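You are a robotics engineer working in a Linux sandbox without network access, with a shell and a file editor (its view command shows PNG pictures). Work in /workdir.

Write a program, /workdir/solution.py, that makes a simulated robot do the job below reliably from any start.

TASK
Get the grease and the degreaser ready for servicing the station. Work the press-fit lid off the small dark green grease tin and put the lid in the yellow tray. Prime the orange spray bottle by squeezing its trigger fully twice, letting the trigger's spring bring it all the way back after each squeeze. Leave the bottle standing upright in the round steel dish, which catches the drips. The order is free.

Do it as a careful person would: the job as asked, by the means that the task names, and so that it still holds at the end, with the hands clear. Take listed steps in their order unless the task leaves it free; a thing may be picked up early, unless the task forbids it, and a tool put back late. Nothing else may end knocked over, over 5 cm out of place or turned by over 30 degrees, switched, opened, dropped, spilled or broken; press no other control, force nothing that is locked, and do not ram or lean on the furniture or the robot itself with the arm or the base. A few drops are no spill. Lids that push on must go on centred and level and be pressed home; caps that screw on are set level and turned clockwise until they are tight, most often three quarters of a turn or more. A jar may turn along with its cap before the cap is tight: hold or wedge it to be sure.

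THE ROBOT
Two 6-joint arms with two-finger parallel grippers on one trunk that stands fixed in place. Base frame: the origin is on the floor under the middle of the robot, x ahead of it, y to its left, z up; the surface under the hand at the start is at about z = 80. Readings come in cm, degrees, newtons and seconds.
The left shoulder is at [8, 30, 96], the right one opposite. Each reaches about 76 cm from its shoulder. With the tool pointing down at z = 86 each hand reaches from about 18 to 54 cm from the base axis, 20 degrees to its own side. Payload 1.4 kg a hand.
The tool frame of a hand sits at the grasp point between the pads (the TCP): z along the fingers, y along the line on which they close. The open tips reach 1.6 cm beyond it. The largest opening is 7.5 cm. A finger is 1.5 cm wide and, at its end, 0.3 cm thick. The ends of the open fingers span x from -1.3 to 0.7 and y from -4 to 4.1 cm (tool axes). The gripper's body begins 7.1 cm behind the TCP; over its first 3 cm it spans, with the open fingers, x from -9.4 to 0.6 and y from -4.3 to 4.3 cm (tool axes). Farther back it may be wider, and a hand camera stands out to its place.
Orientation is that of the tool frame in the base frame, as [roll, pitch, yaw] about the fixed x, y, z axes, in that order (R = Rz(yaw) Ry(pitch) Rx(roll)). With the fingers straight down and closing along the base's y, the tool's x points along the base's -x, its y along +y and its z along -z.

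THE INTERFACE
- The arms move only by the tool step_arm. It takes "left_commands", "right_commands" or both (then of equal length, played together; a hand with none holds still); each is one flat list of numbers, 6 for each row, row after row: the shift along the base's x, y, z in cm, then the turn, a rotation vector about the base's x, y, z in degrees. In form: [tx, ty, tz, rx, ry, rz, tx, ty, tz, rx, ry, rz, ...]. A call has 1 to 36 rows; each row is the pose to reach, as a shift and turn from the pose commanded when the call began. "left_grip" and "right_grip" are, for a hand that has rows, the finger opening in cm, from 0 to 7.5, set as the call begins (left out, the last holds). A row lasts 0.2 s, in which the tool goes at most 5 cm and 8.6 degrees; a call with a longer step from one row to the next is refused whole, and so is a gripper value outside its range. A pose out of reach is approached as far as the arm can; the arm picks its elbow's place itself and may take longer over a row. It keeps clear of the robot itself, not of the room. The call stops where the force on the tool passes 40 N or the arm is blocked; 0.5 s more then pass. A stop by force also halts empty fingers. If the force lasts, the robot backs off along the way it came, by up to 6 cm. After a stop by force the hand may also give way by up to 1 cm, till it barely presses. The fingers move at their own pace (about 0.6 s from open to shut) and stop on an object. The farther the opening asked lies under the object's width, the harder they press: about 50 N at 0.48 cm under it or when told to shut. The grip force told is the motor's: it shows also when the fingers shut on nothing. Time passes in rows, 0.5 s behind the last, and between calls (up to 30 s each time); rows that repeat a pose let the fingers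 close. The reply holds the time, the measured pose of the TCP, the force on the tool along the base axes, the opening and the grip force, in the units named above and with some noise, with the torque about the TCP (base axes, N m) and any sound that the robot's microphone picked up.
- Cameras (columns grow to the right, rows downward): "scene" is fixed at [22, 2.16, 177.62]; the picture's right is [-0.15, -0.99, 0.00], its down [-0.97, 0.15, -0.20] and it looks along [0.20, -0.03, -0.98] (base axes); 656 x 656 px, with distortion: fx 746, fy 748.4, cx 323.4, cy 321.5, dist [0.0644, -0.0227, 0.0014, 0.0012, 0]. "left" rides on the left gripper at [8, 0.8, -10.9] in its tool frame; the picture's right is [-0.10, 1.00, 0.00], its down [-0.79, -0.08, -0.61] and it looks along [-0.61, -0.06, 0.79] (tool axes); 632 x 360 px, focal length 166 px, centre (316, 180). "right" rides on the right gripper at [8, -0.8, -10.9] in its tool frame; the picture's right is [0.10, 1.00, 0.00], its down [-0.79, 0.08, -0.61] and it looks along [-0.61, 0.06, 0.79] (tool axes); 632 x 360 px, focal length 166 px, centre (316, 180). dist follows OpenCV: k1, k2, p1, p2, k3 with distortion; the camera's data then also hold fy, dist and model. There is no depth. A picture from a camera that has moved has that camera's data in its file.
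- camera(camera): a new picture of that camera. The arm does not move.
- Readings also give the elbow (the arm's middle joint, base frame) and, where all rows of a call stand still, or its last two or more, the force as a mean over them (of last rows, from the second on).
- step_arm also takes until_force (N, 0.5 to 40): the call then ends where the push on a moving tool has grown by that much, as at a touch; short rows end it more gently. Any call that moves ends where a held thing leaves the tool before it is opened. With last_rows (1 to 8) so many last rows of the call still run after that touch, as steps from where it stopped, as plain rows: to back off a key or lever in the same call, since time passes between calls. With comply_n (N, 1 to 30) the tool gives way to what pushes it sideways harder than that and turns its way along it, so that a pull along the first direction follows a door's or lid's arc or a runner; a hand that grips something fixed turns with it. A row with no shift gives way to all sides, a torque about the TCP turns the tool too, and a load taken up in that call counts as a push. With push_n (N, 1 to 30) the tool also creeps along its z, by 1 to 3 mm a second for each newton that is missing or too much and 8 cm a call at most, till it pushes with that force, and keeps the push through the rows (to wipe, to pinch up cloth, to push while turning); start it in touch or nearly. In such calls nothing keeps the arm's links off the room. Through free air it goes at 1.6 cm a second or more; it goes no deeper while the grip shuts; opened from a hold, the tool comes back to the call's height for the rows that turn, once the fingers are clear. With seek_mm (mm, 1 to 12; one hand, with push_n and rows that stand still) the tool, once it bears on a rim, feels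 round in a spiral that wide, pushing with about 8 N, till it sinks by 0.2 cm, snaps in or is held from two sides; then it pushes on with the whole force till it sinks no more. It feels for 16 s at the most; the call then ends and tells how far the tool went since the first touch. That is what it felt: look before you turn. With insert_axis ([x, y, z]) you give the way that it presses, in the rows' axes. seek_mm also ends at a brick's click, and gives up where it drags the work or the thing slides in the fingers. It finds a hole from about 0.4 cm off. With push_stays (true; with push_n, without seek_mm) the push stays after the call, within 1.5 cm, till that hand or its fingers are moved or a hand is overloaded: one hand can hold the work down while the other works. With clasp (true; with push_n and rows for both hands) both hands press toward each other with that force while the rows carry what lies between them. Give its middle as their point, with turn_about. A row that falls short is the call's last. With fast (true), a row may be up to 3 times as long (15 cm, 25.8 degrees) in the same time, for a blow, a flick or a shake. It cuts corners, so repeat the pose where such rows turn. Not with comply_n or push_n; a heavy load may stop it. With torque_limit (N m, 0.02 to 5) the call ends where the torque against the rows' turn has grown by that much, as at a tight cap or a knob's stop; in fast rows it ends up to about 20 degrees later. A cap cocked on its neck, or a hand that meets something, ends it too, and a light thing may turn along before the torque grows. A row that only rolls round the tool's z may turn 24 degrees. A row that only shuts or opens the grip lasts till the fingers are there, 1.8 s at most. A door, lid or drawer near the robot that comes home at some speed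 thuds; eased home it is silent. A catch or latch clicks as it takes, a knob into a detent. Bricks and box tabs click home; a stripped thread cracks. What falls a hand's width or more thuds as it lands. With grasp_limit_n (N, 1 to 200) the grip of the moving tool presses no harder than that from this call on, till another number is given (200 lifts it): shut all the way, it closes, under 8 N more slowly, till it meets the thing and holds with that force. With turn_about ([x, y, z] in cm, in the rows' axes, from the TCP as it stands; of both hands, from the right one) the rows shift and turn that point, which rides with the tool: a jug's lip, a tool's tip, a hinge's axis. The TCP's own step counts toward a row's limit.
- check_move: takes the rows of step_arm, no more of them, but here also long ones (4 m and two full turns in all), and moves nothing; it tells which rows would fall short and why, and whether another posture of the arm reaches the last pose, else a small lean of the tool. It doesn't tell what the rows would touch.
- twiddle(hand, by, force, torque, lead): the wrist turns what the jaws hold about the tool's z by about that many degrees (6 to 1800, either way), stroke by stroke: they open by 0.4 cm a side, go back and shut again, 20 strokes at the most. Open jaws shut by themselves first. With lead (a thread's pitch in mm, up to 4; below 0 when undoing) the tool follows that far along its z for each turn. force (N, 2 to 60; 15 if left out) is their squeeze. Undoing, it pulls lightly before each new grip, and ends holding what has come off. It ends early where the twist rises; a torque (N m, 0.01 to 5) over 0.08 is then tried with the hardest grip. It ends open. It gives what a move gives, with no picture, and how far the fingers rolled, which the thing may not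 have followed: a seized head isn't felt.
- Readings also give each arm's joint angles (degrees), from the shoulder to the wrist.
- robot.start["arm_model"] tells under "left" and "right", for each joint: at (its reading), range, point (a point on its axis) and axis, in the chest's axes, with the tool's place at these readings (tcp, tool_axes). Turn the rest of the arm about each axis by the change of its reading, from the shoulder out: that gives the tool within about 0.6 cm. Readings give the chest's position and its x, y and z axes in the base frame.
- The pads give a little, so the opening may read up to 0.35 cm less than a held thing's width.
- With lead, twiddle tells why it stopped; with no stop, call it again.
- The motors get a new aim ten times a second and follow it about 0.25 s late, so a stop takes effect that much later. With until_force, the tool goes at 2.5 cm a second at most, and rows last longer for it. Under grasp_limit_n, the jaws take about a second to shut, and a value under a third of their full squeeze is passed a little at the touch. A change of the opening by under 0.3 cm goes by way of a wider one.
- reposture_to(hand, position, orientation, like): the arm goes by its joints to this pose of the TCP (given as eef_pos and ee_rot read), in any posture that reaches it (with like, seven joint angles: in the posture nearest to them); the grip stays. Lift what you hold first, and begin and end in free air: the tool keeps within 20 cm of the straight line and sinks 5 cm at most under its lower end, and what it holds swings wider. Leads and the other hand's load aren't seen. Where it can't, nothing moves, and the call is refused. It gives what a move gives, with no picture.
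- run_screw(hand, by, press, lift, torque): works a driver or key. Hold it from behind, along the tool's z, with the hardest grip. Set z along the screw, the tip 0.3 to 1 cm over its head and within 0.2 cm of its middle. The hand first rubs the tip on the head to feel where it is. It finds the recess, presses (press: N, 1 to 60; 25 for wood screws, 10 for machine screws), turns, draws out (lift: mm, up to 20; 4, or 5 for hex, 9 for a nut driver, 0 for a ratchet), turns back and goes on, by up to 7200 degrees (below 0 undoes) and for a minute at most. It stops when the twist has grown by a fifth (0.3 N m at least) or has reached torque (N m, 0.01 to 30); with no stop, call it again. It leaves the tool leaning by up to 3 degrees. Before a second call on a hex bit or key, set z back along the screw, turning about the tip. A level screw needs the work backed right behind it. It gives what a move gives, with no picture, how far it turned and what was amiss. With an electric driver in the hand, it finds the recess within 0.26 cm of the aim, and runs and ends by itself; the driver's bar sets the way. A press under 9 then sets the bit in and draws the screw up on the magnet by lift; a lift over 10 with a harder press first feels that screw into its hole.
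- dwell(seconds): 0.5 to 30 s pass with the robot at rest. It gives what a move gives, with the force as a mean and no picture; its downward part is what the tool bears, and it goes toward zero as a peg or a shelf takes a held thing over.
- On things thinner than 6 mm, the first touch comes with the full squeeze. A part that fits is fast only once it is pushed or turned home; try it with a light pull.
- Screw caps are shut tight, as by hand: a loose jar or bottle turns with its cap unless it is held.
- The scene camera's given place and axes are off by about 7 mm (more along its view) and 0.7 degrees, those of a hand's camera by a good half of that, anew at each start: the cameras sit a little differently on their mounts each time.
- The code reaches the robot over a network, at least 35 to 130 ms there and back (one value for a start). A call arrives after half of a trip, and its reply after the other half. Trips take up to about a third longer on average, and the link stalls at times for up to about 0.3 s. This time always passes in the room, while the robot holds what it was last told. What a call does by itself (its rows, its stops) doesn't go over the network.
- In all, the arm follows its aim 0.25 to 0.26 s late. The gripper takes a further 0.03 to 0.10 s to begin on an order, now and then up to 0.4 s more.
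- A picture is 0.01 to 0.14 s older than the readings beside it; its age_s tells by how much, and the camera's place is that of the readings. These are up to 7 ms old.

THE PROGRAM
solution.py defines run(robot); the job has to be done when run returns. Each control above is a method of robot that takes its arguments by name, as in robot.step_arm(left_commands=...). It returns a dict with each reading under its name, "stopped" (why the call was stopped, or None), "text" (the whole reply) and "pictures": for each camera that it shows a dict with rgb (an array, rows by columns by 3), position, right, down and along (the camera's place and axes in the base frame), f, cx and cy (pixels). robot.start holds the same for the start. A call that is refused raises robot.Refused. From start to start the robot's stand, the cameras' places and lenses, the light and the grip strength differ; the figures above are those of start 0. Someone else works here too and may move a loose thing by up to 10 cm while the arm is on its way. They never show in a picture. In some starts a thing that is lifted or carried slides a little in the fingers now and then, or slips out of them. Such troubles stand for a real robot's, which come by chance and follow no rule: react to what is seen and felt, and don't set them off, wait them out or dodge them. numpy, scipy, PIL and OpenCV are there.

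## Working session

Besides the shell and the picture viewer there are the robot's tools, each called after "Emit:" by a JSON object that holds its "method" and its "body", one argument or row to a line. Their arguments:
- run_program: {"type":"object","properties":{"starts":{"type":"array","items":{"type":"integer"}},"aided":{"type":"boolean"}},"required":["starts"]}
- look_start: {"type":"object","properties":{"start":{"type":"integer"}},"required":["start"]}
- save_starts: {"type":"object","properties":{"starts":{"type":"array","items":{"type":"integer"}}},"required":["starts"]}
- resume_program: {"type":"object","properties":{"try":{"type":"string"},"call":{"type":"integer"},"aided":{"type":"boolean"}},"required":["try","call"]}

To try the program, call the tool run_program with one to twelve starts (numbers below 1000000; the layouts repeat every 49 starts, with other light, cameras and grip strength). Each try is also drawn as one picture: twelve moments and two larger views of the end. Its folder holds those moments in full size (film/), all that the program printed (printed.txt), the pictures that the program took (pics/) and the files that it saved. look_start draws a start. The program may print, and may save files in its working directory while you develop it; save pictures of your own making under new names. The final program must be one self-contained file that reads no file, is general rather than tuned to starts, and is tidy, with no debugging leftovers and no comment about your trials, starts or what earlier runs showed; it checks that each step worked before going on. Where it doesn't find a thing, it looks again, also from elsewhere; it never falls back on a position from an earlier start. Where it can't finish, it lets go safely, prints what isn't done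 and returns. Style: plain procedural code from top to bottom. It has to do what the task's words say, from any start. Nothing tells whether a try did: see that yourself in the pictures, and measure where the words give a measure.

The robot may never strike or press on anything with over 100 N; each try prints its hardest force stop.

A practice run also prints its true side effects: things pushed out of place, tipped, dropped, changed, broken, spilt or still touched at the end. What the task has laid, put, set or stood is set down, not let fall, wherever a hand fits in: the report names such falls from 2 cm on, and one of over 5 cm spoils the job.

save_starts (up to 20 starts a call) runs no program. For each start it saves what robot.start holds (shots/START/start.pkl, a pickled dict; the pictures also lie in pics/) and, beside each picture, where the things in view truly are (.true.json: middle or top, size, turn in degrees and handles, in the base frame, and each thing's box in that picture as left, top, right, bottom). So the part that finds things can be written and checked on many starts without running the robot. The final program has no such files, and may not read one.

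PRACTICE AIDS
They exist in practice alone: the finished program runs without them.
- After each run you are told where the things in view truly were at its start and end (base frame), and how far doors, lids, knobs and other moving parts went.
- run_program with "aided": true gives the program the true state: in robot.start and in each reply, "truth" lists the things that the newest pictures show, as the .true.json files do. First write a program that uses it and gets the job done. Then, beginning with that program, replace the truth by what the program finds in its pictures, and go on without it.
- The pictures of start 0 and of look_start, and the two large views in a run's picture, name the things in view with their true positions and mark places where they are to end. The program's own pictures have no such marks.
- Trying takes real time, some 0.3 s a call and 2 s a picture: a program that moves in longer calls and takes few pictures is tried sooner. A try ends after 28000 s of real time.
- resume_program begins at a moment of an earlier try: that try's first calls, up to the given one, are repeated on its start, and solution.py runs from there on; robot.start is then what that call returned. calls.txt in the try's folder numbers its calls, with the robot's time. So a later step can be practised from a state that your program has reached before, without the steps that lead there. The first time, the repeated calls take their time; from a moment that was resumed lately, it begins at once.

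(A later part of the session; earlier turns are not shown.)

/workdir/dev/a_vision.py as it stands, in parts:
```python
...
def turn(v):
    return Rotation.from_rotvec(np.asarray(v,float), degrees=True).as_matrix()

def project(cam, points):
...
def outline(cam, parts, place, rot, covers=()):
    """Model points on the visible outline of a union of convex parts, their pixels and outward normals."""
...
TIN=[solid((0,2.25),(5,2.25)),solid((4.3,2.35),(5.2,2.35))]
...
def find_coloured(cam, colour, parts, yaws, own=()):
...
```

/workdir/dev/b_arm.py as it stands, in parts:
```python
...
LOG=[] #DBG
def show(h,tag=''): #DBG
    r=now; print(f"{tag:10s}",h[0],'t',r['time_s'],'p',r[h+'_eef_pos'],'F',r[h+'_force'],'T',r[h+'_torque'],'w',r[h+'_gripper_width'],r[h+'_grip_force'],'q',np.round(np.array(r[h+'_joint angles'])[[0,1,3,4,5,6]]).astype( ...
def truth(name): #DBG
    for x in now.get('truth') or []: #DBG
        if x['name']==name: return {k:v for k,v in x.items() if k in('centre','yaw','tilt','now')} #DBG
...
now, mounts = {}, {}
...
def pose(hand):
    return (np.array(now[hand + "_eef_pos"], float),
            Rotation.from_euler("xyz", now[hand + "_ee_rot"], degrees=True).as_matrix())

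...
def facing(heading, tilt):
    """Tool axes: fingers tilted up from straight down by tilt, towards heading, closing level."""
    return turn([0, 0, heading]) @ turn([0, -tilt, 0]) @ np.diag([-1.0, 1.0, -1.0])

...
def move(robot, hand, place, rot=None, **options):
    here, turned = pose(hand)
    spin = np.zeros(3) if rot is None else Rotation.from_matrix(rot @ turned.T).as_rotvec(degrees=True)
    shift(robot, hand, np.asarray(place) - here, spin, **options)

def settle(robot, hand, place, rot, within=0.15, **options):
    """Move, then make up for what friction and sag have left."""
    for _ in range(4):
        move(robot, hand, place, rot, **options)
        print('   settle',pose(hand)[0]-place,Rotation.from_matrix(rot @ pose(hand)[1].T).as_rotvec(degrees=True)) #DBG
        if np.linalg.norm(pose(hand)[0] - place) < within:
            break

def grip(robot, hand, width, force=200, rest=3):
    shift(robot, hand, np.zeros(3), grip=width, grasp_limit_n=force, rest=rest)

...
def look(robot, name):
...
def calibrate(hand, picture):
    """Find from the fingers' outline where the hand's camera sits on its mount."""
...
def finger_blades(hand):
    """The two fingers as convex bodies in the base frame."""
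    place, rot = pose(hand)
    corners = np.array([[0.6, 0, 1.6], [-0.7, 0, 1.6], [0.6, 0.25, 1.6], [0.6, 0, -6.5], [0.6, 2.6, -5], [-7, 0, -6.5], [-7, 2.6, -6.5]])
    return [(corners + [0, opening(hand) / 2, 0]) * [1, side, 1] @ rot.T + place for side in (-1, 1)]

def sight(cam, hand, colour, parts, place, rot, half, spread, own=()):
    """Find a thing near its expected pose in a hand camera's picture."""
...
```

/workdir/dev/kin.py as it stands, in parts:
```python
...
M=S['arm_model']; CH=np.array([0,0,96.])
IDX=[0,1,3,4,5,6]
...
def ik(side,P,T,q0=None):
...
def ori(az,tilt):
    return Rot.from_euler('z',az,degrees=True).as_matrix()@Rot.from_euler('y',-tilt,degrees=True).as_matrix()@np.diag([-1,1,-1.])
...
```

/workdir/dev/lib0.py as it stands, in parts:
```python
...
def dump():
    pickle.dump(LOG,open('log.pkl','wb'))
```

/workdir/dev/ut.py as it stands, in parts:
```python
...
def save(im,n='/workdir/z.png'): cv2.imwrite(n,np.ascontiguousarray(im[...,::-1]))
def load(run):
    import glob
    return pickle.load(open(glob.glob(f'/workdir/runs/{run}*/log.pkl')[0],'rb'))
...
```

View /workdir/start0/pics/000_scene.png

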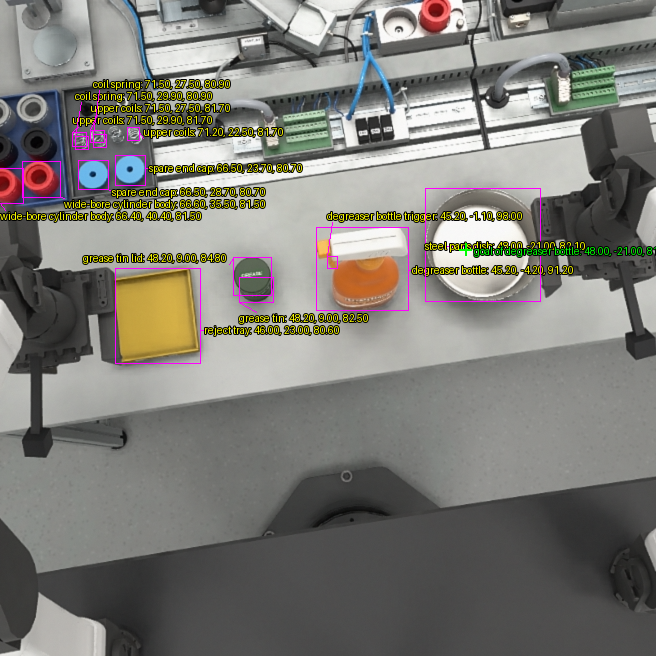

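```bash
cd /workdir/dev; cat > t_reach.py <<'E'
from kin import *
np.set_printoptions(precision=0,suppress=True,linewidth=200)
for s in M: print(s,[M[s]['range'][i] for i in IDX])
for T in [(48.2,9),(53.2,4),(48.2,4),(58.2,9),(53.2,14),(53.2,9),(44,4),(44,9)]:
    for t in (-40,-35):
      out=[]
      for h in (-130,-115,-100,-90,-75,-60):
        q,e=ik('right',np.array([*T,82.3]),ori(h,t))
        out.append(f"{h}:{e:.1f}"+(str(q) if e<.1 else ''))
      print(T,t,*out)
E
python3 t_reach.py
```

```text
left [[-148.0, 173.0], [-88.0, 118.0], [2.0, 175.0], [-88.0, 88.0], [2.0, 178.0], [-118.0, 118.0]]
right [[-148.0, 173.0], [-88.0, 118.0], [2.0, 175.0], [-88.0, 88.0], [2.0, 178.0], [-118.0, 118.0]]
(48.2, 9) -40 -130:15.5 -115:10.6 -100:5.7 -90:2.4 -75:0.0[ 29.  68.  50.  50.  51. 108.] -60:1.6
(48.2, 9) -35 -130:15.4 -115:10.5 -100:5.6 -90:2.3 -75:0.0[ 30.  69.  46.  55.  56. 108.] -60:1.6
(53.2, 4) -40 -130:13.3 -115:8.4 -100:3.5 -90:0.2 -75:0.3 -60:3.5
(53.2, 4) -35 -130:13.2 -115:8.3 -100:3.4 -90:0.1[ 24.  63.  58.  44.  58. 118.] -75:0.5 -60:3.4
(48.2, 4) -40 -130:13.9 -115:9.0 -100:4.2 -90:0.9 -75:0.0[ 24.  63.  61.  49.  51. 102.] -60:0.6
(48.2, 4) -35 -130:13.8 -115:9.0 -100:4.1 -90:0.8 -75:0.0[ 25.  62.  59.  52.  56. 102.] -60:0.5
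(58.2, 9) -40 -130:14.2 -115:9.4 -100:4.7 -90:2.3 -75:4.1 -60:7.3
(58.2, 9) -35 -130:14.2 -115:9.3 -100:4.7 -90:2.6 -75:4.4 -60:7.3
(53.2, 14) -40 -130:16.2 -115:11.3 -100:6.4 -90:3.3 -75:2.5 -60:5.6
(53.2, 14) -35 -130:16.2 -115:11.2 -100:6.4 -90:3.4 -75:2.9 -60:5.7
(53.2, 9) -40 -130:14.8 -115:9.9 -100:5.0 -90:1.7 -75:1.3 -60:4.4
(53.2, 9) -35 -130:14.8 -115:9.8 -100:4.8 -90:1.5 -75:1.5 -60:4.4
(44, 4) -40 -130:14.4 -115:9.6 -100:4.8 -90:1.6 -75:0.0[ 26.  53.  80.  38.  51. 104.] -60:0.0[26. 67. 53. 64. 50. 85.]
(44, 4) -35 -130:14.4 -115:9.6 -100:4.7 -90:1.5 -75:0.0[ 27.  53.  78.  41.  56. 105.] -60:0.0[27. 65. 54. 64. 55. 86.]
(44, 9) -40 -130:16.1 -115:11.3 -100:6.4 -90:3.2 -75:0.0[ 31.  58.  71.  38.  52. 111.] -60:0.0[31. 74. 38. 67. 50. 91.]
(44, 9) -35 -130:16.1 -115:11.2 -100:6.3 -90:3.1 -75:0.0[ 32.  57.  69.  42.  57. 111.] -60:0.0[32. 73. 38. 68. 55. 92.]
```

```bash
cd /workdir/runs/004_start0; ls . film pics | head -80; cat printed.txt | tail -60
```

```text
.:
calls.txt
film
film.png
log.pkl
pics
printed.txt
solution.py

film:
00_0s.png
01_4s.png
02_10s.png
03_22s.png
04_25s.png
05_31s.png
06_36s.png
07_41s.png
08_49s.png
09_63s.png
10_67s.png
11_67s.png

pics:
000_left.json
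000_left.png
000_right.json
000_right.png
000_scene.json
000_scene.png
003_scene.json
003_scene.png
005_right.json
005_right.png
011_right.json
011_right.png
015_right.json
015_right.png
018_right.json
018_right.png
020_right.json
020_right.png
022_right.json
022_right.png
028_right.json
028_right.png
029_scene.json
029_scene.png
031_right.json
031_right.png
033_right.json
033_right.png
035_right.json
035_right.png
038_right.json
038_right.png
040_right.json
040_right.png
042_right.json
042_right.png
044_right.json
044_right.png
047_right.json
047_right.png
049_right.json
049_right.png
052_right.json
052_right.png
055_right.json
055_right.png
058_right.json
058_right.png
061_right.json
061_right.png
063_right.json
063_right.png
065_right.json
065_right.png
068_right.json
068_right.png
           r t 14.1 p [45.74, -5.03, 95.38] F [-2.7, -1.4, 1.5] T [-0.02, 0.02, -0.08] w 4.72 0.0 q [46, 20, 137, -64, 133, -3]  
 bottle [46.77 -5.1  96.17] [-4.9   3.49  4.1 ] 0.81 tcp in bottle [ 0.21  0.97 16.16] {'centre': [45.6, -4.2, 91.3], 'yaw': -88.0, 'tilt': 2} {'centre': [45.7, -1.1, 98.1], 'now': -0.0}
grip       r t 16.6 p [45.78, -5.07, 95.37] F [-2.1, -2.1, 0.7] T [0.05, -0.02, 0.03] w 3.26 29.9 q [46, 20, 137, -65, 133, -3]  
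 bottle [46.73 -4.96 96.16] [-5.42  3.93  5.57] 0.84 tcp in bottle [ 0.06  0.9  16.15] {'centre': [45.5, -4.1, 91.3], 'yaw': -88.0, 'tilt': 2} {'centre': [45.5, -1.0, 98.0], 'now': -0.0}
lift       r t 18.5 p [45.17, -5.6, 97.91] F [-0.9, -1.4, -9.9] T [0.12, -0.11, -0.1] w 3.26 29.5 q [46, 11, 133, -42, 132, -3]  
lift bottle [46.22 -5.4  98.61] [-10.68   9.78   7.12] 0.87 tcp in bottle [ 0.07  0.92 16.12] {'centre': [44.3, -5.1, 93.5], 'yaw': -87.0, 'tilt': 10} {'centre': [45.0, -1.3, 99.9], 'now': -0.0}
over       r t 21.1 p [48.97, -21.31, 101.59] F [5.2, 2.9, -6.3] T [-0.06, -0.09, -0.08] w 3.26 29.7 q [17, -5, 143, -43, 104, -1]  
over bottle [ 49.99 -21.25 102.35] [-2.45  7.11  5.82] 0.91 tcp in bottle [ 0.08  0.92 16.12] {'centre': [48.5, -20.2, 97.4], 'yaw': -88.0, 'tilt': 5} {'centre': [49.0, -17.3, 104.2], 'now': -0.0}
   settle [-0.11  0.14  0.43] [-0.79 -0.19 -0.38]
   settle [-0.06  0.01 -0.14] [-0.04 -0.15 -0.49]
   settle [-0.07 -0.03 -0.14] [ 0.06 -0.17 -0.09]
   settle [-0.05 -0.04 -0.13] [ 0.06 -0.16 -0.09]
over       r t 24.4 p [48.6, -21.79, 100.74] F [-0.8, -0.9, -5.1] T [0.01, 0.02, 0.0] w 3.26 29.8 q [16, -3, 147, -53, 103, -5]  
over bottle [ 49.59 -21.67 101.55] [-5.42  4.03  6.76] 0.84 tcp in bottle [ 0.07  0.94 16.12] {'centre': [48.3, -20.9, 96.5], 'yaw': -87.0, 'tilt': 2} {'centre': [48.4, -17.7, 103.3], 'now': -0.0}
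           r t 26.0 p [48.58, -21.8, 98.1] F [-1.5, 0.2, 1.1] T [-0.02, 0.2, 0.01] w 3.26 29.4 q [16, 3, 150, -61, 103, -5]  
 bottle [ 49.54 -21.69  98.93] [-5.28  3.63  6.45] 0.87 tcp in bottle [ 0.07  0.91 16.11] {'centre': [48.3, -20.9, 94.0], 'yaw': -87.0, 'tilt': 2} {'centre': [48.4, -17.7, 100.7], 'now': -0.0}
           r t 27.7 p [48.65, -21.77, 97.58] F [0.4, 0.3, -1.7] T [-0.01, 0.11, 0.0] w 3.26 29.5 q [16, 4, 151, -64, 103, -5]  
 bottle [ 49.64 -21.65  98.42] [-5.33  3.49  6.49] 0.81 tcp in bottle [ 0.07  0.94 16.1 ] {'centre': [48.4, -20.9, 93.4], 'yaw': -87.0, 'tilt': 2} {'centre': [48.4, -17.7, 100.2], 'now': -0.0}
           r t 29.4 p [48.56, -21.79, 97.02] F [0.7, -0.1, -2.6] T [0.02, 0.13, -0.04] w 3.26 30.2 q [16, 6, 151, -66, 103, -5]  
 bottle [ 49.53 -21.68  97.85] [-5.27  3.47  6.61] 0.88 tcp in bottle [ 0.07  0.92 16.11] {'centre': [48.4, -20.9, 92.9], 'yaw': -87.0, 'tilt': 2} {'centre': [48.4, -17.7, 99.6], 'now': -0.0}
           r t 31.1 p [48.7, -21.76, 96.8] F [0.5, 0.0, -2.3] T [-0.01, 0.17, -0.02] w 3.26 30.4 q [16, 7, 152, -68, 103, -5]  
 bottle [ 49.72 -21.64  97.64] [-5.18  3.14  7.38] 0.87 tcp in bottle [ 0.08  0.98 16.1 ] {'centre': [48.6, -20.9, 92.7], 'yaw': -88.0, 'tilt': 1} {'centre': [48.5, -17.7, 99.4], 'now': -0.0}
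           r t 32.8 p [48.8, -21.69, 96.74] F [-1.1, 0.4, -1.4] T [0.02, 0.15, 0.0] w 3.26 30.2 q [16, 9, 152, -71, 103, -5]  
 bottle [ 49.74 -21.58  97.6 ] [-4.9   1.75  6.34] 0.86 tcp in bottle [ 0.07  0.92 16.11] {'centre': [48.7, -20.8, 92.7], 'yaw': -88.0, 'tilt': 1} {'centre': [48.5, -17.7, 99.4], 'now': -0.0}
           r t 34.4 p [48.87, -21.71, 96.68] F [-0.2, 0.5, -0.3] T [-0.04, 0.2, -0.02] w 3.26 29.7 q [16, 10, 152, -74, 103, -5]  
 bottle [ 49.76 -21.62  97.55] [-4.73  1.43  5.82] 0.87 tcp in bottle [ 0.07  0.87 16.1 ] {'centre': [48.8, -20.8, 92.7], 'yaw': -87.0, 'tilt': 1} {'centre': [48.6, -17.7, 99.4], 'now': -0.0}
           r t 36.1 p [49.02, -21.73, 96.65] F [0.8, -0.4, 0.0] T [-0.04, 0.11, -0.02] w 3.26 30.1 q [16, 12, 152, -77, 103, -5]  
 bottle [ 49.91 -21.63  97.53] [-4.63  1.93  5.13] 0.83 tcp in bottle [ 0.05  0.86 16.08] {'centre': [48.9, -20.8, 92.7], 'yaw': -88.0, 'tilt': 0} {'centre': [48.7, -17.7, 99.4], 'now': -0.0}
           r t 37.7 p [49.06, -21.72, 96.61] F [-0.2, 0.1, 1.1] T [0.0, 0.2, -0.01] w 3.26 29.4 q [16, 13, 152, -79, 103, -5]  
 bottle [ 49.92 -21.63  97.52] [-4.44  1.96  4.83] 0.84 tcp in bottle [ 0.05  0.83 16.06] {'centre': [48.9, -20.9, 92.6], 'yaw': -88.0, 'tilt': 0} {'centre': [48.8, -17.8, 99.4], 'now': -0.0}
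open       r t 39.6 p [49.12, -21.7, 96.79] F [0.4, -0.6, -0.3] T [0.01, 0.11, 0.0] w 4.73 0.1 q [16, 14, 152, -81, 103, -5]  
 bottle [ 49.77 -21.98  97.58] [-4.34  1.66  6.69] 0.70 tcp in bottle [ 0.41  0.59 16.21] {'centre': [48.8, -21.2, 92.6], 'yaw': -84.0, 'tilt': 0} {'centre': [48.5, -18.1, 99.4], 'now': -0.0}
           r t 41.2 p [44.53, -21.87, 98.09] F [4.0, 0.4, -3.1] T [0.01, 0.07, 0.05] w 4.79 0.0 q [19, 7, 163, -88, 105, -5]  
 bottle [ 49.74 -21.99  97.37] [-4.62  2.28  8.71] 0.96 tcp in bottle [ 0.86  5.16 17.55] {'centre': [48.7, -21.2, 92.6], 'yaw': -84.0, 'tilt': 0} {'centre': [48.4, -18.2, 99.4], 'now': -0.0}
   settle [-0.3  -0.02 -0.25] [0.32 0.45 0.49]
   settle [-0.05 -0.03  0.11] [0.21 0.13 0.1 ]
           r t 43.2 p [46.47, -21.03, 96.81] F [-0.1, 0.6, -3.1] T [0.0, -0.09, -0.06] w 7.47 0.2 q [16, 1, 156, -64, 98, -4]  
 bottle [ 49.8  -22.07  97.47] [-4.37  2.54  9.65] 0.89 tcp in bottle [ 1.64  3.07 16.3 ] {'centre': [48.7, -21.2, 92.6], 'yaw': -84.0, 'tilt': 0} {'centre': [48.4, -18.2, 99.4], 'now': -0.0}
   settle [-0.05 -0.02  0.47] [-0.27  0.51  0.14]
   settle [ 0.05  0.01 -0.11] [-0.07 -0.25 -0.24]
           r t 45.4 p [49.07, -20.71, 96.58] F [-2.7, 0.5, 1.3] T [-0.03, 0.02, -0.09] w 7.47 0.0 q [14, 6, 150, -63, 94, -4]  
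 bottle [ 50.37 -22.1   97.56] [-4.42  4.43 11.52] 0.72 tcp in bottle [ 1.69  0.92 16.06] {'centre': [49.1, -21.2, 92.7], 'yaw': -82.0, 'tilt': 2} {'centre': [48.9, -18.2, 99.5], 'now': -0.0}
6          r t 48.5 p [49.09, -20.84, 96.4] F [-2.1, -0.7, 0.7] T [-0.01, -0.04, -0.06] w 6.2 7.2 q [14, 6, 150, -62, 95, -4]  
 bottle [ 50.01 -22.08  97.53] [-4.16  2.87 12.93] 0.86 tcp in bottle [ 1.48  0.55 15.93] {'centre': [48.9, -21.3, 92.7], 'yaw': -79.0, 'tilt': 1} {'centre': [48.4, -18.3, 99.4], 'now': 2.0}
12         r t 50.7 p [49.12, -20.88, 96.37] F [-2.2, 0.5, 0.3] T [-0.09, -0.06, -0.06] w 6.04 7.9 q [14, 6, 150, -62, 95, -4]  
 bottle [ 50.06 -22.04  97.51] [-4.11  2.76  8.87] 0.79 tcp in bottle [ 1.36  0.69 15.91] {'centre': [48.9, -21.3, 92.7], 'yaw': -79.0, 'tilt': 1} {'centre': [48.4, -18.5, 99.4], 'now': 4.7}
20         r t 52.9 p [49.16, -21.01, 96.37] F [-2.6, -0.8, -0.1] T [-0.08, -0.09, 0.01] w 5.29 19.5 q [14, 6, 150, -62, 95, -4]  ['heard: click']
 bottle [ 49.96 -21.8   97.48] [-3.9   2.61  8.45] 0.90 tcp in bottle [ 0.97  0.62 15.92] {'centre': [48.9, -21.1, 92.7], 'yaw': -79.0, 'tilt': 1} {'centre': [48.5, -18.9, 99.4], 'now': 20.0}
30         r t 54.9 p [49.16, -21.0, 96.36] F [-2.4, -0.4, 1.9] T [-0.08, 0.03, -0.02] w 5.24 29.2 q [14, 6, 150, -62, 95, -4]  
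 bottle [ 49.94 -21.8   97.47] [-3.93  2.51  8.63] 0.89 tcp in bottle [ 0.98  0.59 15.92] {'centre': [48.9, -21.1, 92.7], 'yaw': -79.0, 'tilt': 1} {'centre': [48.5, -18.9, 99.4], 'now': 20.0}
200        r t 57.0 p [49.17, -21.02, 96.36] F [-1.4, -0.8, 0.8] T [-0.12, 0.07, -0.01] w 5.24 48.9 q [14, 6, 150, -62, 95, -4]  
 bottle [ 49.98 -21.81  97.46] [-3.95  2.7   9.2 ] 0.90 tcp in bottle [ 0.98  0.61 15.93] {'centre': [48.9, -21.1, 92.7], 'yaw': -79.0, 'tilt': 1} {'centre': [48.5, -18.9, 99.4], 'now': 20.0}
open       r t 59.3 p [49.12, -20.75, 96.35] F [-1.2, -0.8, 0.8] T [-0.01, 0.0, 0.02] w 7.49 0.0 q [14, 6, 150, -62, 94, -4]  
 bottle [ 49.62 -22.18  97.6 ] [-4.34  1.56 21.4 ] 0.77 tcp in bottle [ 1.59 -0.11 15.86] {'centre': [48.4, -21.5, 92.6], 'yaw': -69.0, 'tilt': 0} {'centre': [47.3, -18.6, 99.4], 'now': -0.0}
200        r t 62.8 p [49.17, -21.0, 96.3] F [-1.1, 0.4, 1.0] T [-0.17, 0.0, -0.06] w 5.29 29.2 q [14, 7, 150, -62, 95, -5]  ['heard: click']
 bottle [ 49.47 -21.89  97.5 ] [-3.28  0.47 11.16] 0.87 tcp in bottle [ 1.    0.11 15.85] {'centre': [48.3, -21.2, 92.6], 'yaw': -66.0, 'tilt': 0} {'centre': [47.4, -19.1, 99.4], 'now': 20.0}
open       r t 65.1 p [49.13, -20.77, 96.38] F [-0.9, -0.5, 1.1] T [-0.05, 0.04, -0.01] w 7.47 0.1 q [14, 7, 150, -62, 94, -4]  
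 bottle [ 49.56 -22.12  97.59] [-3.78  0.94 17.05] 0.72 tcp in bottle [ 1.49 -0.02 15.88] {'centre': [48.3, -21.4, 92.6], 'yaw': -65.0, 'tilt': 0} {'centre': [47.0, -18.6, 99.4], 'now': -0.0}
           r t 67.0 p [40.68, -22.14, 97.58] F [3.1, -0.5, -1.5] T [-0.02, -0.07, 0.06] w 7.47 0.0 q [16, -16, 167, -58, 96, -4]  
 bottle [ 49.36 -22.04  97.28] [-3.92 -0.07 19.13] 0.89 tcp in bottle [ 2.73  8.23 17.41] {'centre': [48.3, -21.4, 92.6], 'yaw': -65.0, 'tilt': 0} {'centre': [47.0, -18.7, 99.4], 'now': -0.0}
```

```bash
cd /workdir; tail -5 runs/004_start0/calls.txt; cd dev; cat > e3.py <<'E'

def tin_grasp(place, rot, azimuth, tilt, height, depth, back=0):
    tool = rot @ facing(azimuth, tilt)
    return place + height * rot[:, 2] - (1.6 - depth + back) * tool[:, 2], tool

def see_tin(robot, hand, place, rot, half=(1,1,1), lean=5, own=(), parts=TIN, tag=''):
    cam=look(robot,hand)
    p0,r0=place,rot
    place,rot,good=sight(cam,hand,'green',parts,place,rot,half,[3,3,3,lean,lean,lean],own)
    p,r=pose(hand)
    print(tag,hand,'tin',place,'moved',place-p0,Rotation.from_matrix(rot@r0.T).as_rotvec(degrees=True),'%.2f'%good,'tip in tin',rot.T@(p+1.6*r[:,2]-place),truth('grease tin'),truth('grease tin lid'))
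    LOG[-1][1]['fit']=(parts,place,rot)
    return place,rot

def run(robot):
  try:
    now.update(robot.start)
    for h in('left','right'): calibrate(h,robot.camera(camera=h)['pictures'][h])
    move(robot,'right',[36,-28,98],facing(20,60))
    cam=look(robot,'scene')
    sc,T,_=find_coloured(cam,'green',TIN,[0]); print(sc,T)
    Rt=np.eye(3)
    move(robot,'left',*tin_grasp(T,Rt,-40,25,4,0,8)); show('left')
    T,Rt=see_tin(robot,'left',T,Rt,(4,4,3))
    settle(robot,'left',*tin_grasp(T,Rt,-40,25,4,0,3)); show('left')
    T,Rt=see_tin(robot,'left',T,Rt)
    settle(robot,'left',*tin_grasp(T,Rt,-40,25,4,0,0),pace=1); show('left')
    T,Rt=see_tin(robot,'left',T,Rt)
    grip(robot,'left',0,30,rest=6); show('left','grip')
    T,Rt=see_tin(robot,'left',T,Rt)
    p0,r0=pose('left'); rel=r0.T@(T-p0),r0.T@Rt
    def held():
        p,r=pose('left'); return p+r@rel[0],r@rel[1]
    settle(robot,'left',p0+[0,0,3],r0,pace=1); show('left','lift'); see_tin(robot,'left',*held())
    W=np.array([43,0,85.]); Rw=turn([-35,0,0])
    settle(robot,'left',*tin_grasp(W,Rw,-90,25,4,0),pace=1.5); show('left','W'); see_tin(robot,'left',*held())
    T,Rt=held(); own=[(b-T)@Rt for b in finger_blades('left')]
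    az=np.degrees(np.arctan2(*(Rt.T@[0,1,0])[1::-1])); print(az)
    move(robot,'right',[36,-16,98],facing(60,65))
    settle(robot,'right',*tin_grasp(T,Rt,az,100,1.7,0.9,8)); show('right')
    T,Rt=see_tin(robot,'right',T,Rt,(3,3,3),own=own); look(robot,'scene')
    settle(robot,'right',*tin_grasp(T,Rt,az,100,1.7,0.9,4)); show('right')
    T,Rt=see_tin(robot,'right',T,Rt,own=own)
    settle(robot,'right',*tin_grasp(T,Rt,az,100,1.7,0.9,0),pace=1); show('right')
    T,Rt=see_tin(robot,'right',T,Rt,own=own); look(robot,'scene'); look(robot,'left')
    grip(robot,'right',0,200,rest=6); show('right','grip'); show('left')
    grip(robot,'left',0,200,rest=2); show('left')
    T,Rt=see_tin(robot,'right',T,Rt,own=own)
    a=Rt[:,2]
    for k in range(10):
        now.update(robot.step_arm(left_commands=[float(x) for x in np.r_[a*.4,0,0,0,a*.8,0,0,0,a*.8,0,0,0]],right_commands=[float(x) for x in -np.r_[a*.3,0,0,0,a*.6,0,0,0,a*.6,0,0,0]]))
        show('left',str(k)); show('right'); look(robot,'right'); print(now['left_ee_rot'],now['right_ee_rot'],truth('grease tin'),truth('grease tin lid'))
        if np.linalg.norm(pose('left')[0]-pose('right')[0])>7.5: break
    look(robot,'scene'); look(robot,'left')
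  finally:
    pickle.dump(LOG,open('log.pkl','wb'))
E
cat a_vision.py b_arm.py e3.py > ../solution.py
```

```text
67 65.1 s step_arm
68 65.2 s camera
69 67.0 s step_arm
70 67.0 s camera
71 67.4 s camera
```

Emit:
{"method": "resume_program", "body": {
  "try": "004_start0",
  "call": 69,
  "aided": true
}}

```text
start 0: the program ran to its end; ended at 110 s after 55 calls; force stops 0; side effects: grease tin tipped; grease tin was pushed out of place; grease tin is still touched; grease tin/lid is still touched; parts dish is still touched; picture: runs/005_start0/film.png
truly, at the start (base frame, cm): grease tin middle [48.2, 9.0, 82.5], turned -90.0 degrees; degreaser bottle trigger middle [45.2, -1.1, 98.0], turned to -0.0 degrees (shut 0.0, open 20.0); degreaser bottle middle [45.2, -4.2, 91.2], turned -90.0 degrees; parts dish top [48.0, -21.0, 81.4], turned -90.0 degrees; reject tray middle [46.0, 23.0, 80.6], turned -90.0 degrees; steel parts dish middle [48.0, -21.0, 82.1], turned -90.0 degrees; grease tin lid middle [48.2, 9.0, 84.8], turned -90.0 degrees; spare end cap middle [66.5, 28.7, 80.7], turned -90.0 degrees; wide-bore cylinder body middle [66.6, 35.5, 81.5], turned 82.0 degrees; spare end cap middle [66.5, 23.7, 80.7], turned -90.0 degrees; wide-bore cylinder body middle [66.4, 40.4, 81.5], turned -136.0 degrees; upper coils middle [71.5, 29.9, 81.7], slid to 0.0 (shut 0.0, open 0.8); upper coils middle [71.5, 27.5, 81.7], slid to 0.0 (shut 0.0, open 0.8); coil spring middle [71.5, 29.9, 80.9], turned 153.0 degrees; coil spring middle [71.5, 27.5, 80.9], turned -12.0 degrees; upper coils middle [71.2, 22.5, 81.7], slid to 0.0 (shut 0.0, open 0.8)
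truly, at the end (base frame, cm): grease tin middle [42.3, 1.9, 88.0], turned -146.0 degrees; degreaser bottle trigger middle [51.0, -17.0, 99.4], turned to -0.0 degrees (shut 0.0, open 20.0); degreaser bottle middle [49.6, -19.7, 92.6], turned -117.0 degrees; grease tin lid middle [41.6, 6.0, 93.3], turned -147.0 degrees; reject tray middle [46.0, 23.0, 80.6], turned -90.0 degrees; steel parts dish middle [48.0, -21.0, 82.1], turned -90.0 degrees; spare end cap middle [66.5, 23.7, 80.7], turned -90.0 degrees; upper coils middle [71.2, 22.5, 81.7], slid to 0.0 (shut 0.0, open 0.8); spare end cap middle [66.5, 28.7, 80.7], turned -90.0 degrees; coil spring middle [71.2, 22.5, 80.9], turned 76.0 degrees; upper coils middle [71.7, 25.0, 81.7], slid to 0.0 (shut 0.0, open 0.8); coil spring middle [71.7, 25.0, 80.9], turned -173.0 degrees; tray of spare parts middle [71.5, 26.2, 80.6], turned -90.0 degrees; upper coils middle [71.5, 27.5, 81.7], slid to 0.0 (shut 0.0, open 0.8); coil spring middle [71.5, 27.5, 80.9], turned -12.0 degrees; upper coils middle [71.5, 29.9, 81.7], slid to 0.0 (shut 0.0, open 0.8)
truly, parts that move: degreaser bottle trigger turns from 0 (shut) to 20 (open) degrees: -0 at the start, -0 to 20 on the way, -0 at the end; upper coils slides from 0 (shut) to 8 (open) mm: 0 at the start, 0 to 0 on the way, 0 at the end
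     l t 103.8 p [43.12, 3.9, 88.94] F [-0.1, -2.6, -3.7] T [0.06, -0.16, 0.26] w 4.59 48.6 q [21, 26, 106, 16, 36, -54]  
           r t 103.8 p [43.19, 0.85, 87.68] F [-0.4, 0.8, 2.0] T [-0.16, 0.11, -0.23] w 4.34 49.1 q [26, 31, 107, 3, 35, -49]  
[179.0, 59.8, 88.9] [-170.7, 63.5, -78.1] {'centre': [42.5, 1.8, 88.5], 'yaw': -147.0, 'tilt': 39} {'centre': [42.4, 3.2, 90.3], 'yaw': -148.0, 'tilt': 39}
1          l t 105.0 p [43.08, 4.18, 89.09] F [0.6, -5.0, -4.1] T [0.15, -0.3, 0.37] w 4.59 49.0 q [20, 26, 106, 18, 36, -55]  
           r t 105.0 p [43.18, 1.05, 87.8] F [-0.5, 2.8, 3.3] T [-0.21, 0.25, -0.29] w 4.36 49.7 q [26, 31, 107, 2, 34, -49]  
[178.2, 59.5, 87.7] [-169.8, 64.4, -76.7] {'centre': [42.5, 2.0, 88.7], 'yaw': -147.0, 'tilt': 38} {'centre': [42.3, 3.5, 90.4], 'yaw': -148.0, 'tilt': 38}
2          l t 106.2 p [42.99, 4.5, 89.52] F [2.5, -6.1, -5.8] T [0.12, -0.39, 0.43] w 4.59 48.2 q [20, 25, 106, 19, 36, -56]  
           r t 106.2 p [43.19, 1.37, 88.14] F [-3.1, 4.2, 4.9] T [-0.18, 0.31, -0.38] w 4.36 49.4 q [26, 31, 107, 0, 33, -49]  
[177.0, 59.2, 86.4] [-168.0, 65.6, -74.3] {'centre': [42.4, 2.4, 89.1], 'yaw': -147.0, 'tilt': 38} {'centre': [42.3, 3.8, 90.9], 'yaw': -148.0, 'tilt': 38}
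3          l t 107.4 p [42.68, 5.76, 90.69] F [0.4, 0.0, -2.1] T [0.06, -0.18, 0.04] w 4.59 48.4 q [18, 23, 106, 23, 35, -57]  ['heard: pop']
           r t 107.4 p [43.17, 0.89, 87.42] F [-2.7, 3.3, 2.5] T [-0.27, -0.02, -0.16] w 4.36 49.3 q [25, 32, 107, 0, 32, -51]  ['heard: pop']
[179.5, 59.7, 89.3] [-167.4, 65.5, -73.2] {'centre': [42.4, 1.9, 88.3], 'yaw': -147.0, 'tilt': 39} {'centre': [42.0, 5.2, 92.0], 'yaw': -147.0, 'tilt': 38}
4          l t 108.6 p [42.24, 6.17, 91.23] F [-0.4, -1.7, -2.4] T [0.08, -0.02, 0.03] w 4.59 48.4 q [18, 22, 106, 25, 34, -58]  
           r t 108.6 p [43.14, 0.87, 87.34] F [-2.2, 4.4, 4.5] T [-0.4, 0.04, -0.26] w 4.36 49.4 q [25, 32, 107, 0, 32, -51]  
[-177.9, 59.9, 91.6] [-166.8, 65.5, -72.4] {'centre': [42.4, 1.9, 88.2], 'yaw': -146.0, 'tilt': 39} {'centre': [41.6, 5.5, 92.5], 'yaw': -147.0, 'tilt': 38}
5          l t 109.8 p [42.24, 6.66, 91.95] F [-0.4, -1.6, -2.4] T [0.06, -0.03, 0.05] w 4.59 48.7 q [17, 22, 105, 28, 34, -59]  
           r t 109.8 p [43.08, 0.86, 87.14] F [-1.8, 5.3, 4.8] T [-0.48, 0.06, -0.19] w 4.36 49.5 q [25, 32, 108, 0, 32, -52]  
[-178.1, 59.9, 91.4] [-165.6, 65.6, -70.7] {'centre': [42.3, 1.9, 88.0], 'yaw': -146.0, 'tilt': 38} {'centre': [41.6, 6.0, 93.3], 'yaw': -147.0, 'tilt': 38}
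```

```bash
cd /workdir; cat runs/005_start0/printed.txt | head -70
```

```text
calib left [ 0.12  0.78 -0.34] 0.9878048780487805
calib right [-0.14  0.58 -0.05] 0.15853658536585366
0.9999951 [47.81  7.45 80.  ]
           l t 71.3 p [44.49, 10.3, 92.92] F [-3.1, 2.0, -1.7] T [0.07, 0.06, 0.07] w 7.48 0.1 q [26, 23, 89, 44, 84, -12]  
 left tin [47.86 10.26 78.77] moved [ 0.05  2.82 -1.23] [ 2.81  3.83 -0.38] 0.97 tip in tin [-3.7   0.21 12.48] {'centre': [48.2, 9.0, 82.5], 'yaw': -90.0, 'tilt': 0} {'centre': [48.2, 9.0, 84.8], 'yaw': -90.0, 'tilt': 0}
   settle [-0.07 -0.08  0.04] [-0.07 -0.02  0.34]
           l t 72.7 p [46.86, 11.04, 87.11] F [-8.3, 3.3, -0.4] T [0.08, 0.07, 0.09] w 7.48 0.0 q [24, 34, 85, 42, 84, -15]  
 left tin [48.18  9.91 79.04] moved [ 0.31 -0.35  0.27] [0.92 0.95 0.54] 0.97 tip in tin [-1.44  1.19  6.41] {'centre': [48.2, 9.0, 82.5], 'yaw': -90.0, 'tilt': 0} {'centre': [48.2, 9.0, 84.8], 'yaw': -90.0, 'tilt': 0}
   settle [ 0.1   0.04 -0.03] [0.14 0.09 0.28]
           l t 74.3 p [48.22, 10.03, 84.5] F [-5.2, 2.3, 0.5] T [0.0, 0.03, -0.04] w 7.48 0.0 q [25, 40, 81, 41, 85, -14]  
 left tin [48.2   9.53 79.22] moved [ 0.02 -0.39  0.18] [-0.27 -0.14 -1.49] 0.93 tip in tin [0.11 0.4  3.77] {'centre': [48.2, 9.0, 82.5], 'yaw': -90.0, 'tilt': 0} {'centre': [48.2, 9.0, 84.8], 'yaw': -90.0, 'tilt': 0}
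grip       l t 77.4 p [48.36, 9.95, 84.46] F [-2.5, 1.6, 0.7] T [-0.06, 0.02, -0.02] w 4.63 29.2 q [25, 41, 80, 41, 85, -14]  
 left tin [48.47  9.86 79.28] moved [0.28 0.33 0.06] [ 0.26 -0.23  1.79] 0.87 tip in tin [-0.   -0.02  3.69] {'centre': [48.5, 9.3, 82.5], 'yaw': -90.0, 'tilt': 0} {'centre': [48.5, 9.3, 84.8], 'yaw': -90.0, 'tilt': 0}
   settle [-0.35  0.22 -1.47] [-0.78 -1.69  0.06]
   settle [0.09 0.03 0.21] [-0.08  0.2   0.03]
   settle [ 0.05 -0.09  0.17] [-0.01  0.14  0.07]
   settle [ 0.08 -0.08  0.12] [0.12 0.29 0.07]
lift       l t 81.3 p [48.44, 9.87, 87.58] F [5.1, -1.8, -1.1] T [0.0, 0.04, 0.01] w 4.63 28.8 q [25, 39, 76, 46, 85, -14]  
 left tin [48.58  9.78 82.39] moved [ 0.01  0.01 -0.01] [ 0.49 -0.32  0.07] 0.83 tip in tin [0.01 0.   3.7 ] {'centre': [48.6, 9.1, 85.6], 'yaw': -90.0, 'tilt': 0} {'centre': [48.5, 9.1, 87.9], 'yaw': -90.0, 'tilt': 0}
   settle [ 0.11 -0.1   0.53] [ 0.4  -0.34 -0.89]
   settle [ 0.08 -0.03  0.27] [0.1  0.5  0.13]
   settle [-0.05  0.04 -0.09] [-0.1  -0.2   0.05]
W          l t 86.6 p [42.95, 3.72, 88.99] F [-1.1, 0.0, 0.1] T [0.02, 0.0, 0.02] w 4.63 29.0 q [21, 26, 106, 16, 36, -53]  
 left tin [42.92 -0.35 84.99] moved [-0.05 -0.58 -0.17] [0.26 0.36 0.1 ] 0.73 tip in tin [-0.28  0.27  4.16] {'centre': [42.3, 1.7, 88.5], 'yaw': -148.0, 'tilt': 39} {'centre': [42.2, 3.1, 90.3], 'yaw': -148.0, 'tilt': 39}
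139.46111094282188
   settle [1.05 0.14 1.62] [-1.3   3.53  0.08]
   settle [0.5  0.24 0.4 ] [-0.47  1.18 -0.3 ]
   settle [-0.77 -0.1  -0.79] [ 0.49 -2.34 -0.22]
   settle [-0.74 -0.17 -0.8 ] [ 0.48 -2.34 -0.12]
           r t 92.6 p [42.21, -6.85, 89.42] F [-6.7, -1.0, 0.3] T [0.0, 0.05, 0.01] w 7.5 0.0 q [15, 24, 110, 18, 29, -57]  
 right tin [43.14  0.51 86.11] moved [0.17 0.28 0.95] [-0.45 -3.18  2.09] 0.92 tip in tin [ 4.16 -4.9  -1.22] {'centre': [42.3, 1.7, 88.5], 'yaw': -148.0, 'tilt': 39} {'centre': [42.2, 3.1, 90.3], 'yaw': -148.0, 'tilt': 39}
   settle [ 0.02 -0.14  0.15] [-0.09  0.22 -0.2 ]
   settle [0.13 0.04 0.1 ] [0.   0.28 0.19]
   settle [0.21 0.04 0.12] [-0.02  0.4   0.26]
   settle [0.03 0.01 0.03] [ 0.1   0.29 -0.11]
           r t 96.2 p [43.09, -2.74, 89.54] F [-2.5, -0.6, 0.5] T [0.02, -0.02, -0.04] w 7.5 0.0 q [21, 26, 109, 9, 32, -53]  
 right tin [43.24  0.44 85.99] moved [ 0.11 -0.07 -0.12] [-0.97 -1.08  1.41] 0.90 tip in tin [ 2.32 -2.06  1.29] {'centre': [42.3, 1.7, 88.5], 'yaw': -148.0, 'tilt': 39} {'centre': [42.2, 3.1, 90.3], 'yaw': -148.0, 'tilt': 39}
   settle [-0.38 -0.13 -0.27] [-0.12 -0.92 -0.14]
   settle [0.08 0.07 0.09] [-0.01  0.02  0.05]
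           r t 98.7 p [43.17, 0.89, 87.75] F [-4.9, -2.0, -0.4] T [0.08, 0.01, 0.03] w 7.5 0.1 q [26, 31, 107, 3, 35, -49]  
 right tin [43.42  0.26 85.98] moved [ 0.17 -0.19 -0.01] [-1.57 -0.62  0.26] 0.78 tip in tin [-0.77  0.6   2.12] {'centre': [42.4, 1.7, 88.5], 'yaw': -148.0, 'tilt': 39} {'centre': [42.2, 3.1, 90.3], 'yaw': -148.0, 'tilt': 39}
grip       r t 101.3 p [43.09, 0.95, 87.74] F [-2.2, -1.5, 1.2] T [0.01, 0.07, 0.05] w 4.34 49.8 q [26, 31, 107, 3, 35, -49]  
           l t 101.3 p [43.1, 3.72, 88.95] F [-1.0, 1.1, -0.9] T [0.05, -0.04, 0.05] w 4.63 29.2 q [21, 26, 106, 16, 36, -53]  
           l t 102.5 p [43.12, 3.74, 88.95] F [-2.9, 0.3, 0.3] T [0.07, -0.05, 0.02] w 4.62 48.8 q [21, 26, 106, 16, 36, -53]  
 right tin [43.76  0.1  86.1 ] moved [ 0.34 -0.16  0.12] [-1.23 -0.98  0.14] 0.74 tip in tin [-1.18  0.43  2.24] {'centre': [42.6, 1.7, 88.5], 'yaw': -148.0, 'tilt': 39} {'centre': [42.4, 3.2, 90.3], 'yaw': -148.0, 'tilt': 39}
0          l t 103.8 p [43.12, 3.9, 88.94] F [-0.1, -2.6, -3.7] T [0.06, -0.16, 0.26] w 4.59 48.6 q [21, 26, 106, 16, 36, -54]  
           r t 103.8 p [43.19, 0.85, 87.68] F [-0.4, 0.8, 2.0] T [-0.16, 0.11, -0.23] w 4.34 49.1 q [26, 31, 107, 3, 35, -49]  
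[179.0, 59.8, 88.9] [-170.7, 63.5, -78.1] {'centre': [42.5, 1.8, 88.5], 'yaw': -147.0, 'tilt': 39} {'centre': [42.4, 3.2, 90.3], 'yaw': -148.0, 'tilt': 39}
1          l t 105.0 p [43.08, 4.18, 89.09] F [0.6, -5.0, -4.1] T [0.15, -0.3, 0.37] w 4.59 49.0 q [20, 26, 106, 18, 36, -55]  
           r t 105.0 p [43.18, 1.05, 87.8] F [-0.5, 2.8, 3.3] T [-0.21, 0.25, -0.29] w 4.36 49.7 q [26, 31, 107, 2, 34, -49]  
[178.2, 59.5, 87.7] [-169.8, 64.4, -76.7] {'centre': [42.5, 2.0, 88.7], 'yaw': -147.0, 'tilt': 38} {'centre': [42.3, 3.5, 90.4], 'yaw': -148.0, 'tilt': 38}
2          l t 106.2 p [42.99, 4.5, 89.52] F [2.5, -6.1, -5.8] T [0.12, -0.39, 0.43] w 4.59 48.2 q [20, 25, 106, 19, 36, -56]  
           r t 106.2 p [43.19, 1.37, 88.14] F [-3.1, 4.2, 4.9] T [-0.18, 0.31, -0.38] w 4.36 49.4 q [26, 31, 107, 0, 33, -49]  
[177.0, 59.2, 86.4] [-168.0, 65.6, -74.3] {'centre': [42.4, 2.4, 89.1], 'yaw': -147.0, 'tilt': 38} {'centre': [42.3, 3.8, 90.9], 'yaw': -148.0, 'tilt': 38}
3          l t 107.4 p [42.68, 5.76, 90.69] F [0.4, 0.0, -2.1] T [0.06, -0.18, 0.04] w 4.59 48.4 q [18, 23, 106, 23, 35, -57]  ['heard: pop']
           r t 107.4 p [43.17, 0.89, 87.42] F [-2.7, 3.3, 2.5] T [-0.27, -0.02, -0.16] w 4.36 49.3 q [25, 32, 107, 0, 32, -51]  ['heard: pop']
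[179.5, 59.7, 89.3] [-167.4, 65.5, -73.2] {'centre': [42.4, 1.9, 88.3], 'yaw': -147.0, 'tilt': 39} {'centre': [42.0, 5.2, 92.0], 'yaw': -147.0, 'tilt': 38}
4          l t 108.6 p [42.24, 6.17, 91.23] F [-0.4, -1.7, -2.4] T [0.08, -0.02, 0.03] w 4.59 48.4 q [18, 22, 106, 25, 34, -58]  
           r t 108.6 p [43.14, 0.87, 87.34] F [-2.2, 4.4, 4.5] T [-0.4, 0.04, -0.26] w 4.36 49.4 q [25, 32, 107, 0, 32, -51]  
[-177.9, 59.9, 91.6] [-166.8, 65.5, -72.4] {'centre': [42.4, 1.9, 88.2], 'yaw': -146.0, 'tilt': 39} {'centre': [41.6, 5.5, 92.5], 'yaw': -147.0, 'tilt': 38}
5          l t 109.8 p [42.24, 6.66, 91.95] F [-0.4, -1.6, -2.4] T [0.06, -0.03, 0.05] w 4.59 48.7 q [17, 22, 105, 28, 34, -59]  
           r t 109.8 p [43.08, 0.86, 87.14] F [-1.8, 5.3, 4.8] T [-0.48, 0.06, -0.19] w 4.36 49.5 q [25, 32, 108, 0, 32, -52]  
[-178.1, 59.9, 91.4] [-165.6, 65.6, -70.7] {'centre': [42.3, 1.9, 88.0], 'yaw': -146.0, 'tilt': 38} {'centre': [41.6, 6.0, 93.3], 'yaw': -147.0, 'tilt': 38}
```

View /workdir/runs/005_start0/film.png

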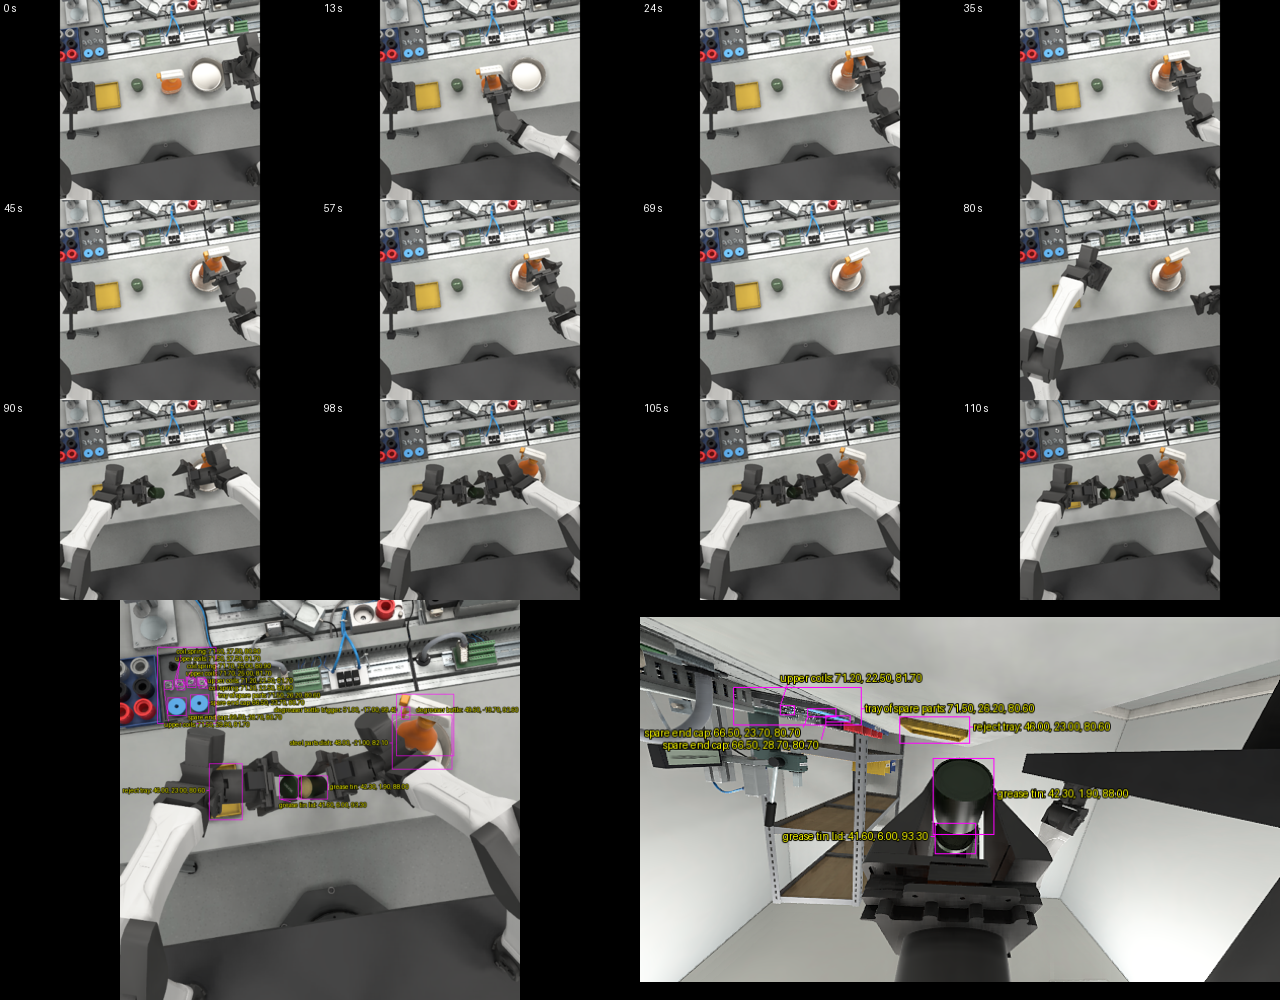

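```bash
cd /workdir/dev; cat > fits.py <<'E'
import sys; from ut import *
exec(open('a_vision.py').read())
L=load(sys.argv[1]); idx=[int(a) for a in sys.argv[2:]] or [i for i,l in enumerate(L) if 'fit' in l[1]]
tiles=[]
for i in idx:
    n,c,r,rgb=L[i]; c=dict(c,rgb=rgb)
    if 'fit' in c:
        parts,place,rot=c['fit']; pts,pix,_,_=outline(c,parts,place,rot); m=project(c,np.vstack(parts)@rot.T+place)
        ctr=(m.min(0)+m.max(0))/2; half=max((m.max(0)-m.min(0)).max()*.8,30)
    else: pix=np.zeros((0,2)); ctr=np.array([316,200]); half=80
    s=160/half; A=np.array([[s,0,160-s*ctr[0]],[0,s,160-s*ctr[1]]])
    im=cv2.warpAffine((255*(rgb/255)**.6).astype('u1'),A,(320,320),flags=cv2.INTER_CUBIC)
    for p in pix@A[:,:2].T+A[:,2]: cv2.circle(im,tuple(int(round(v)) for v in p),1,(255,0,0),-1)
    cv2.putText(im,f'{i} {n}',(3,14),0,.5,(0,0,255),1); tiles.append(im)
while len(tiles)%4: tiles.append(tiles[0]*0)
save(np.vstack([np.hstack(tiles[k:k+4]) for k in range(0,len(tiles),4)]))
E
python3 fits.py 005
```

```text
(no output)
```

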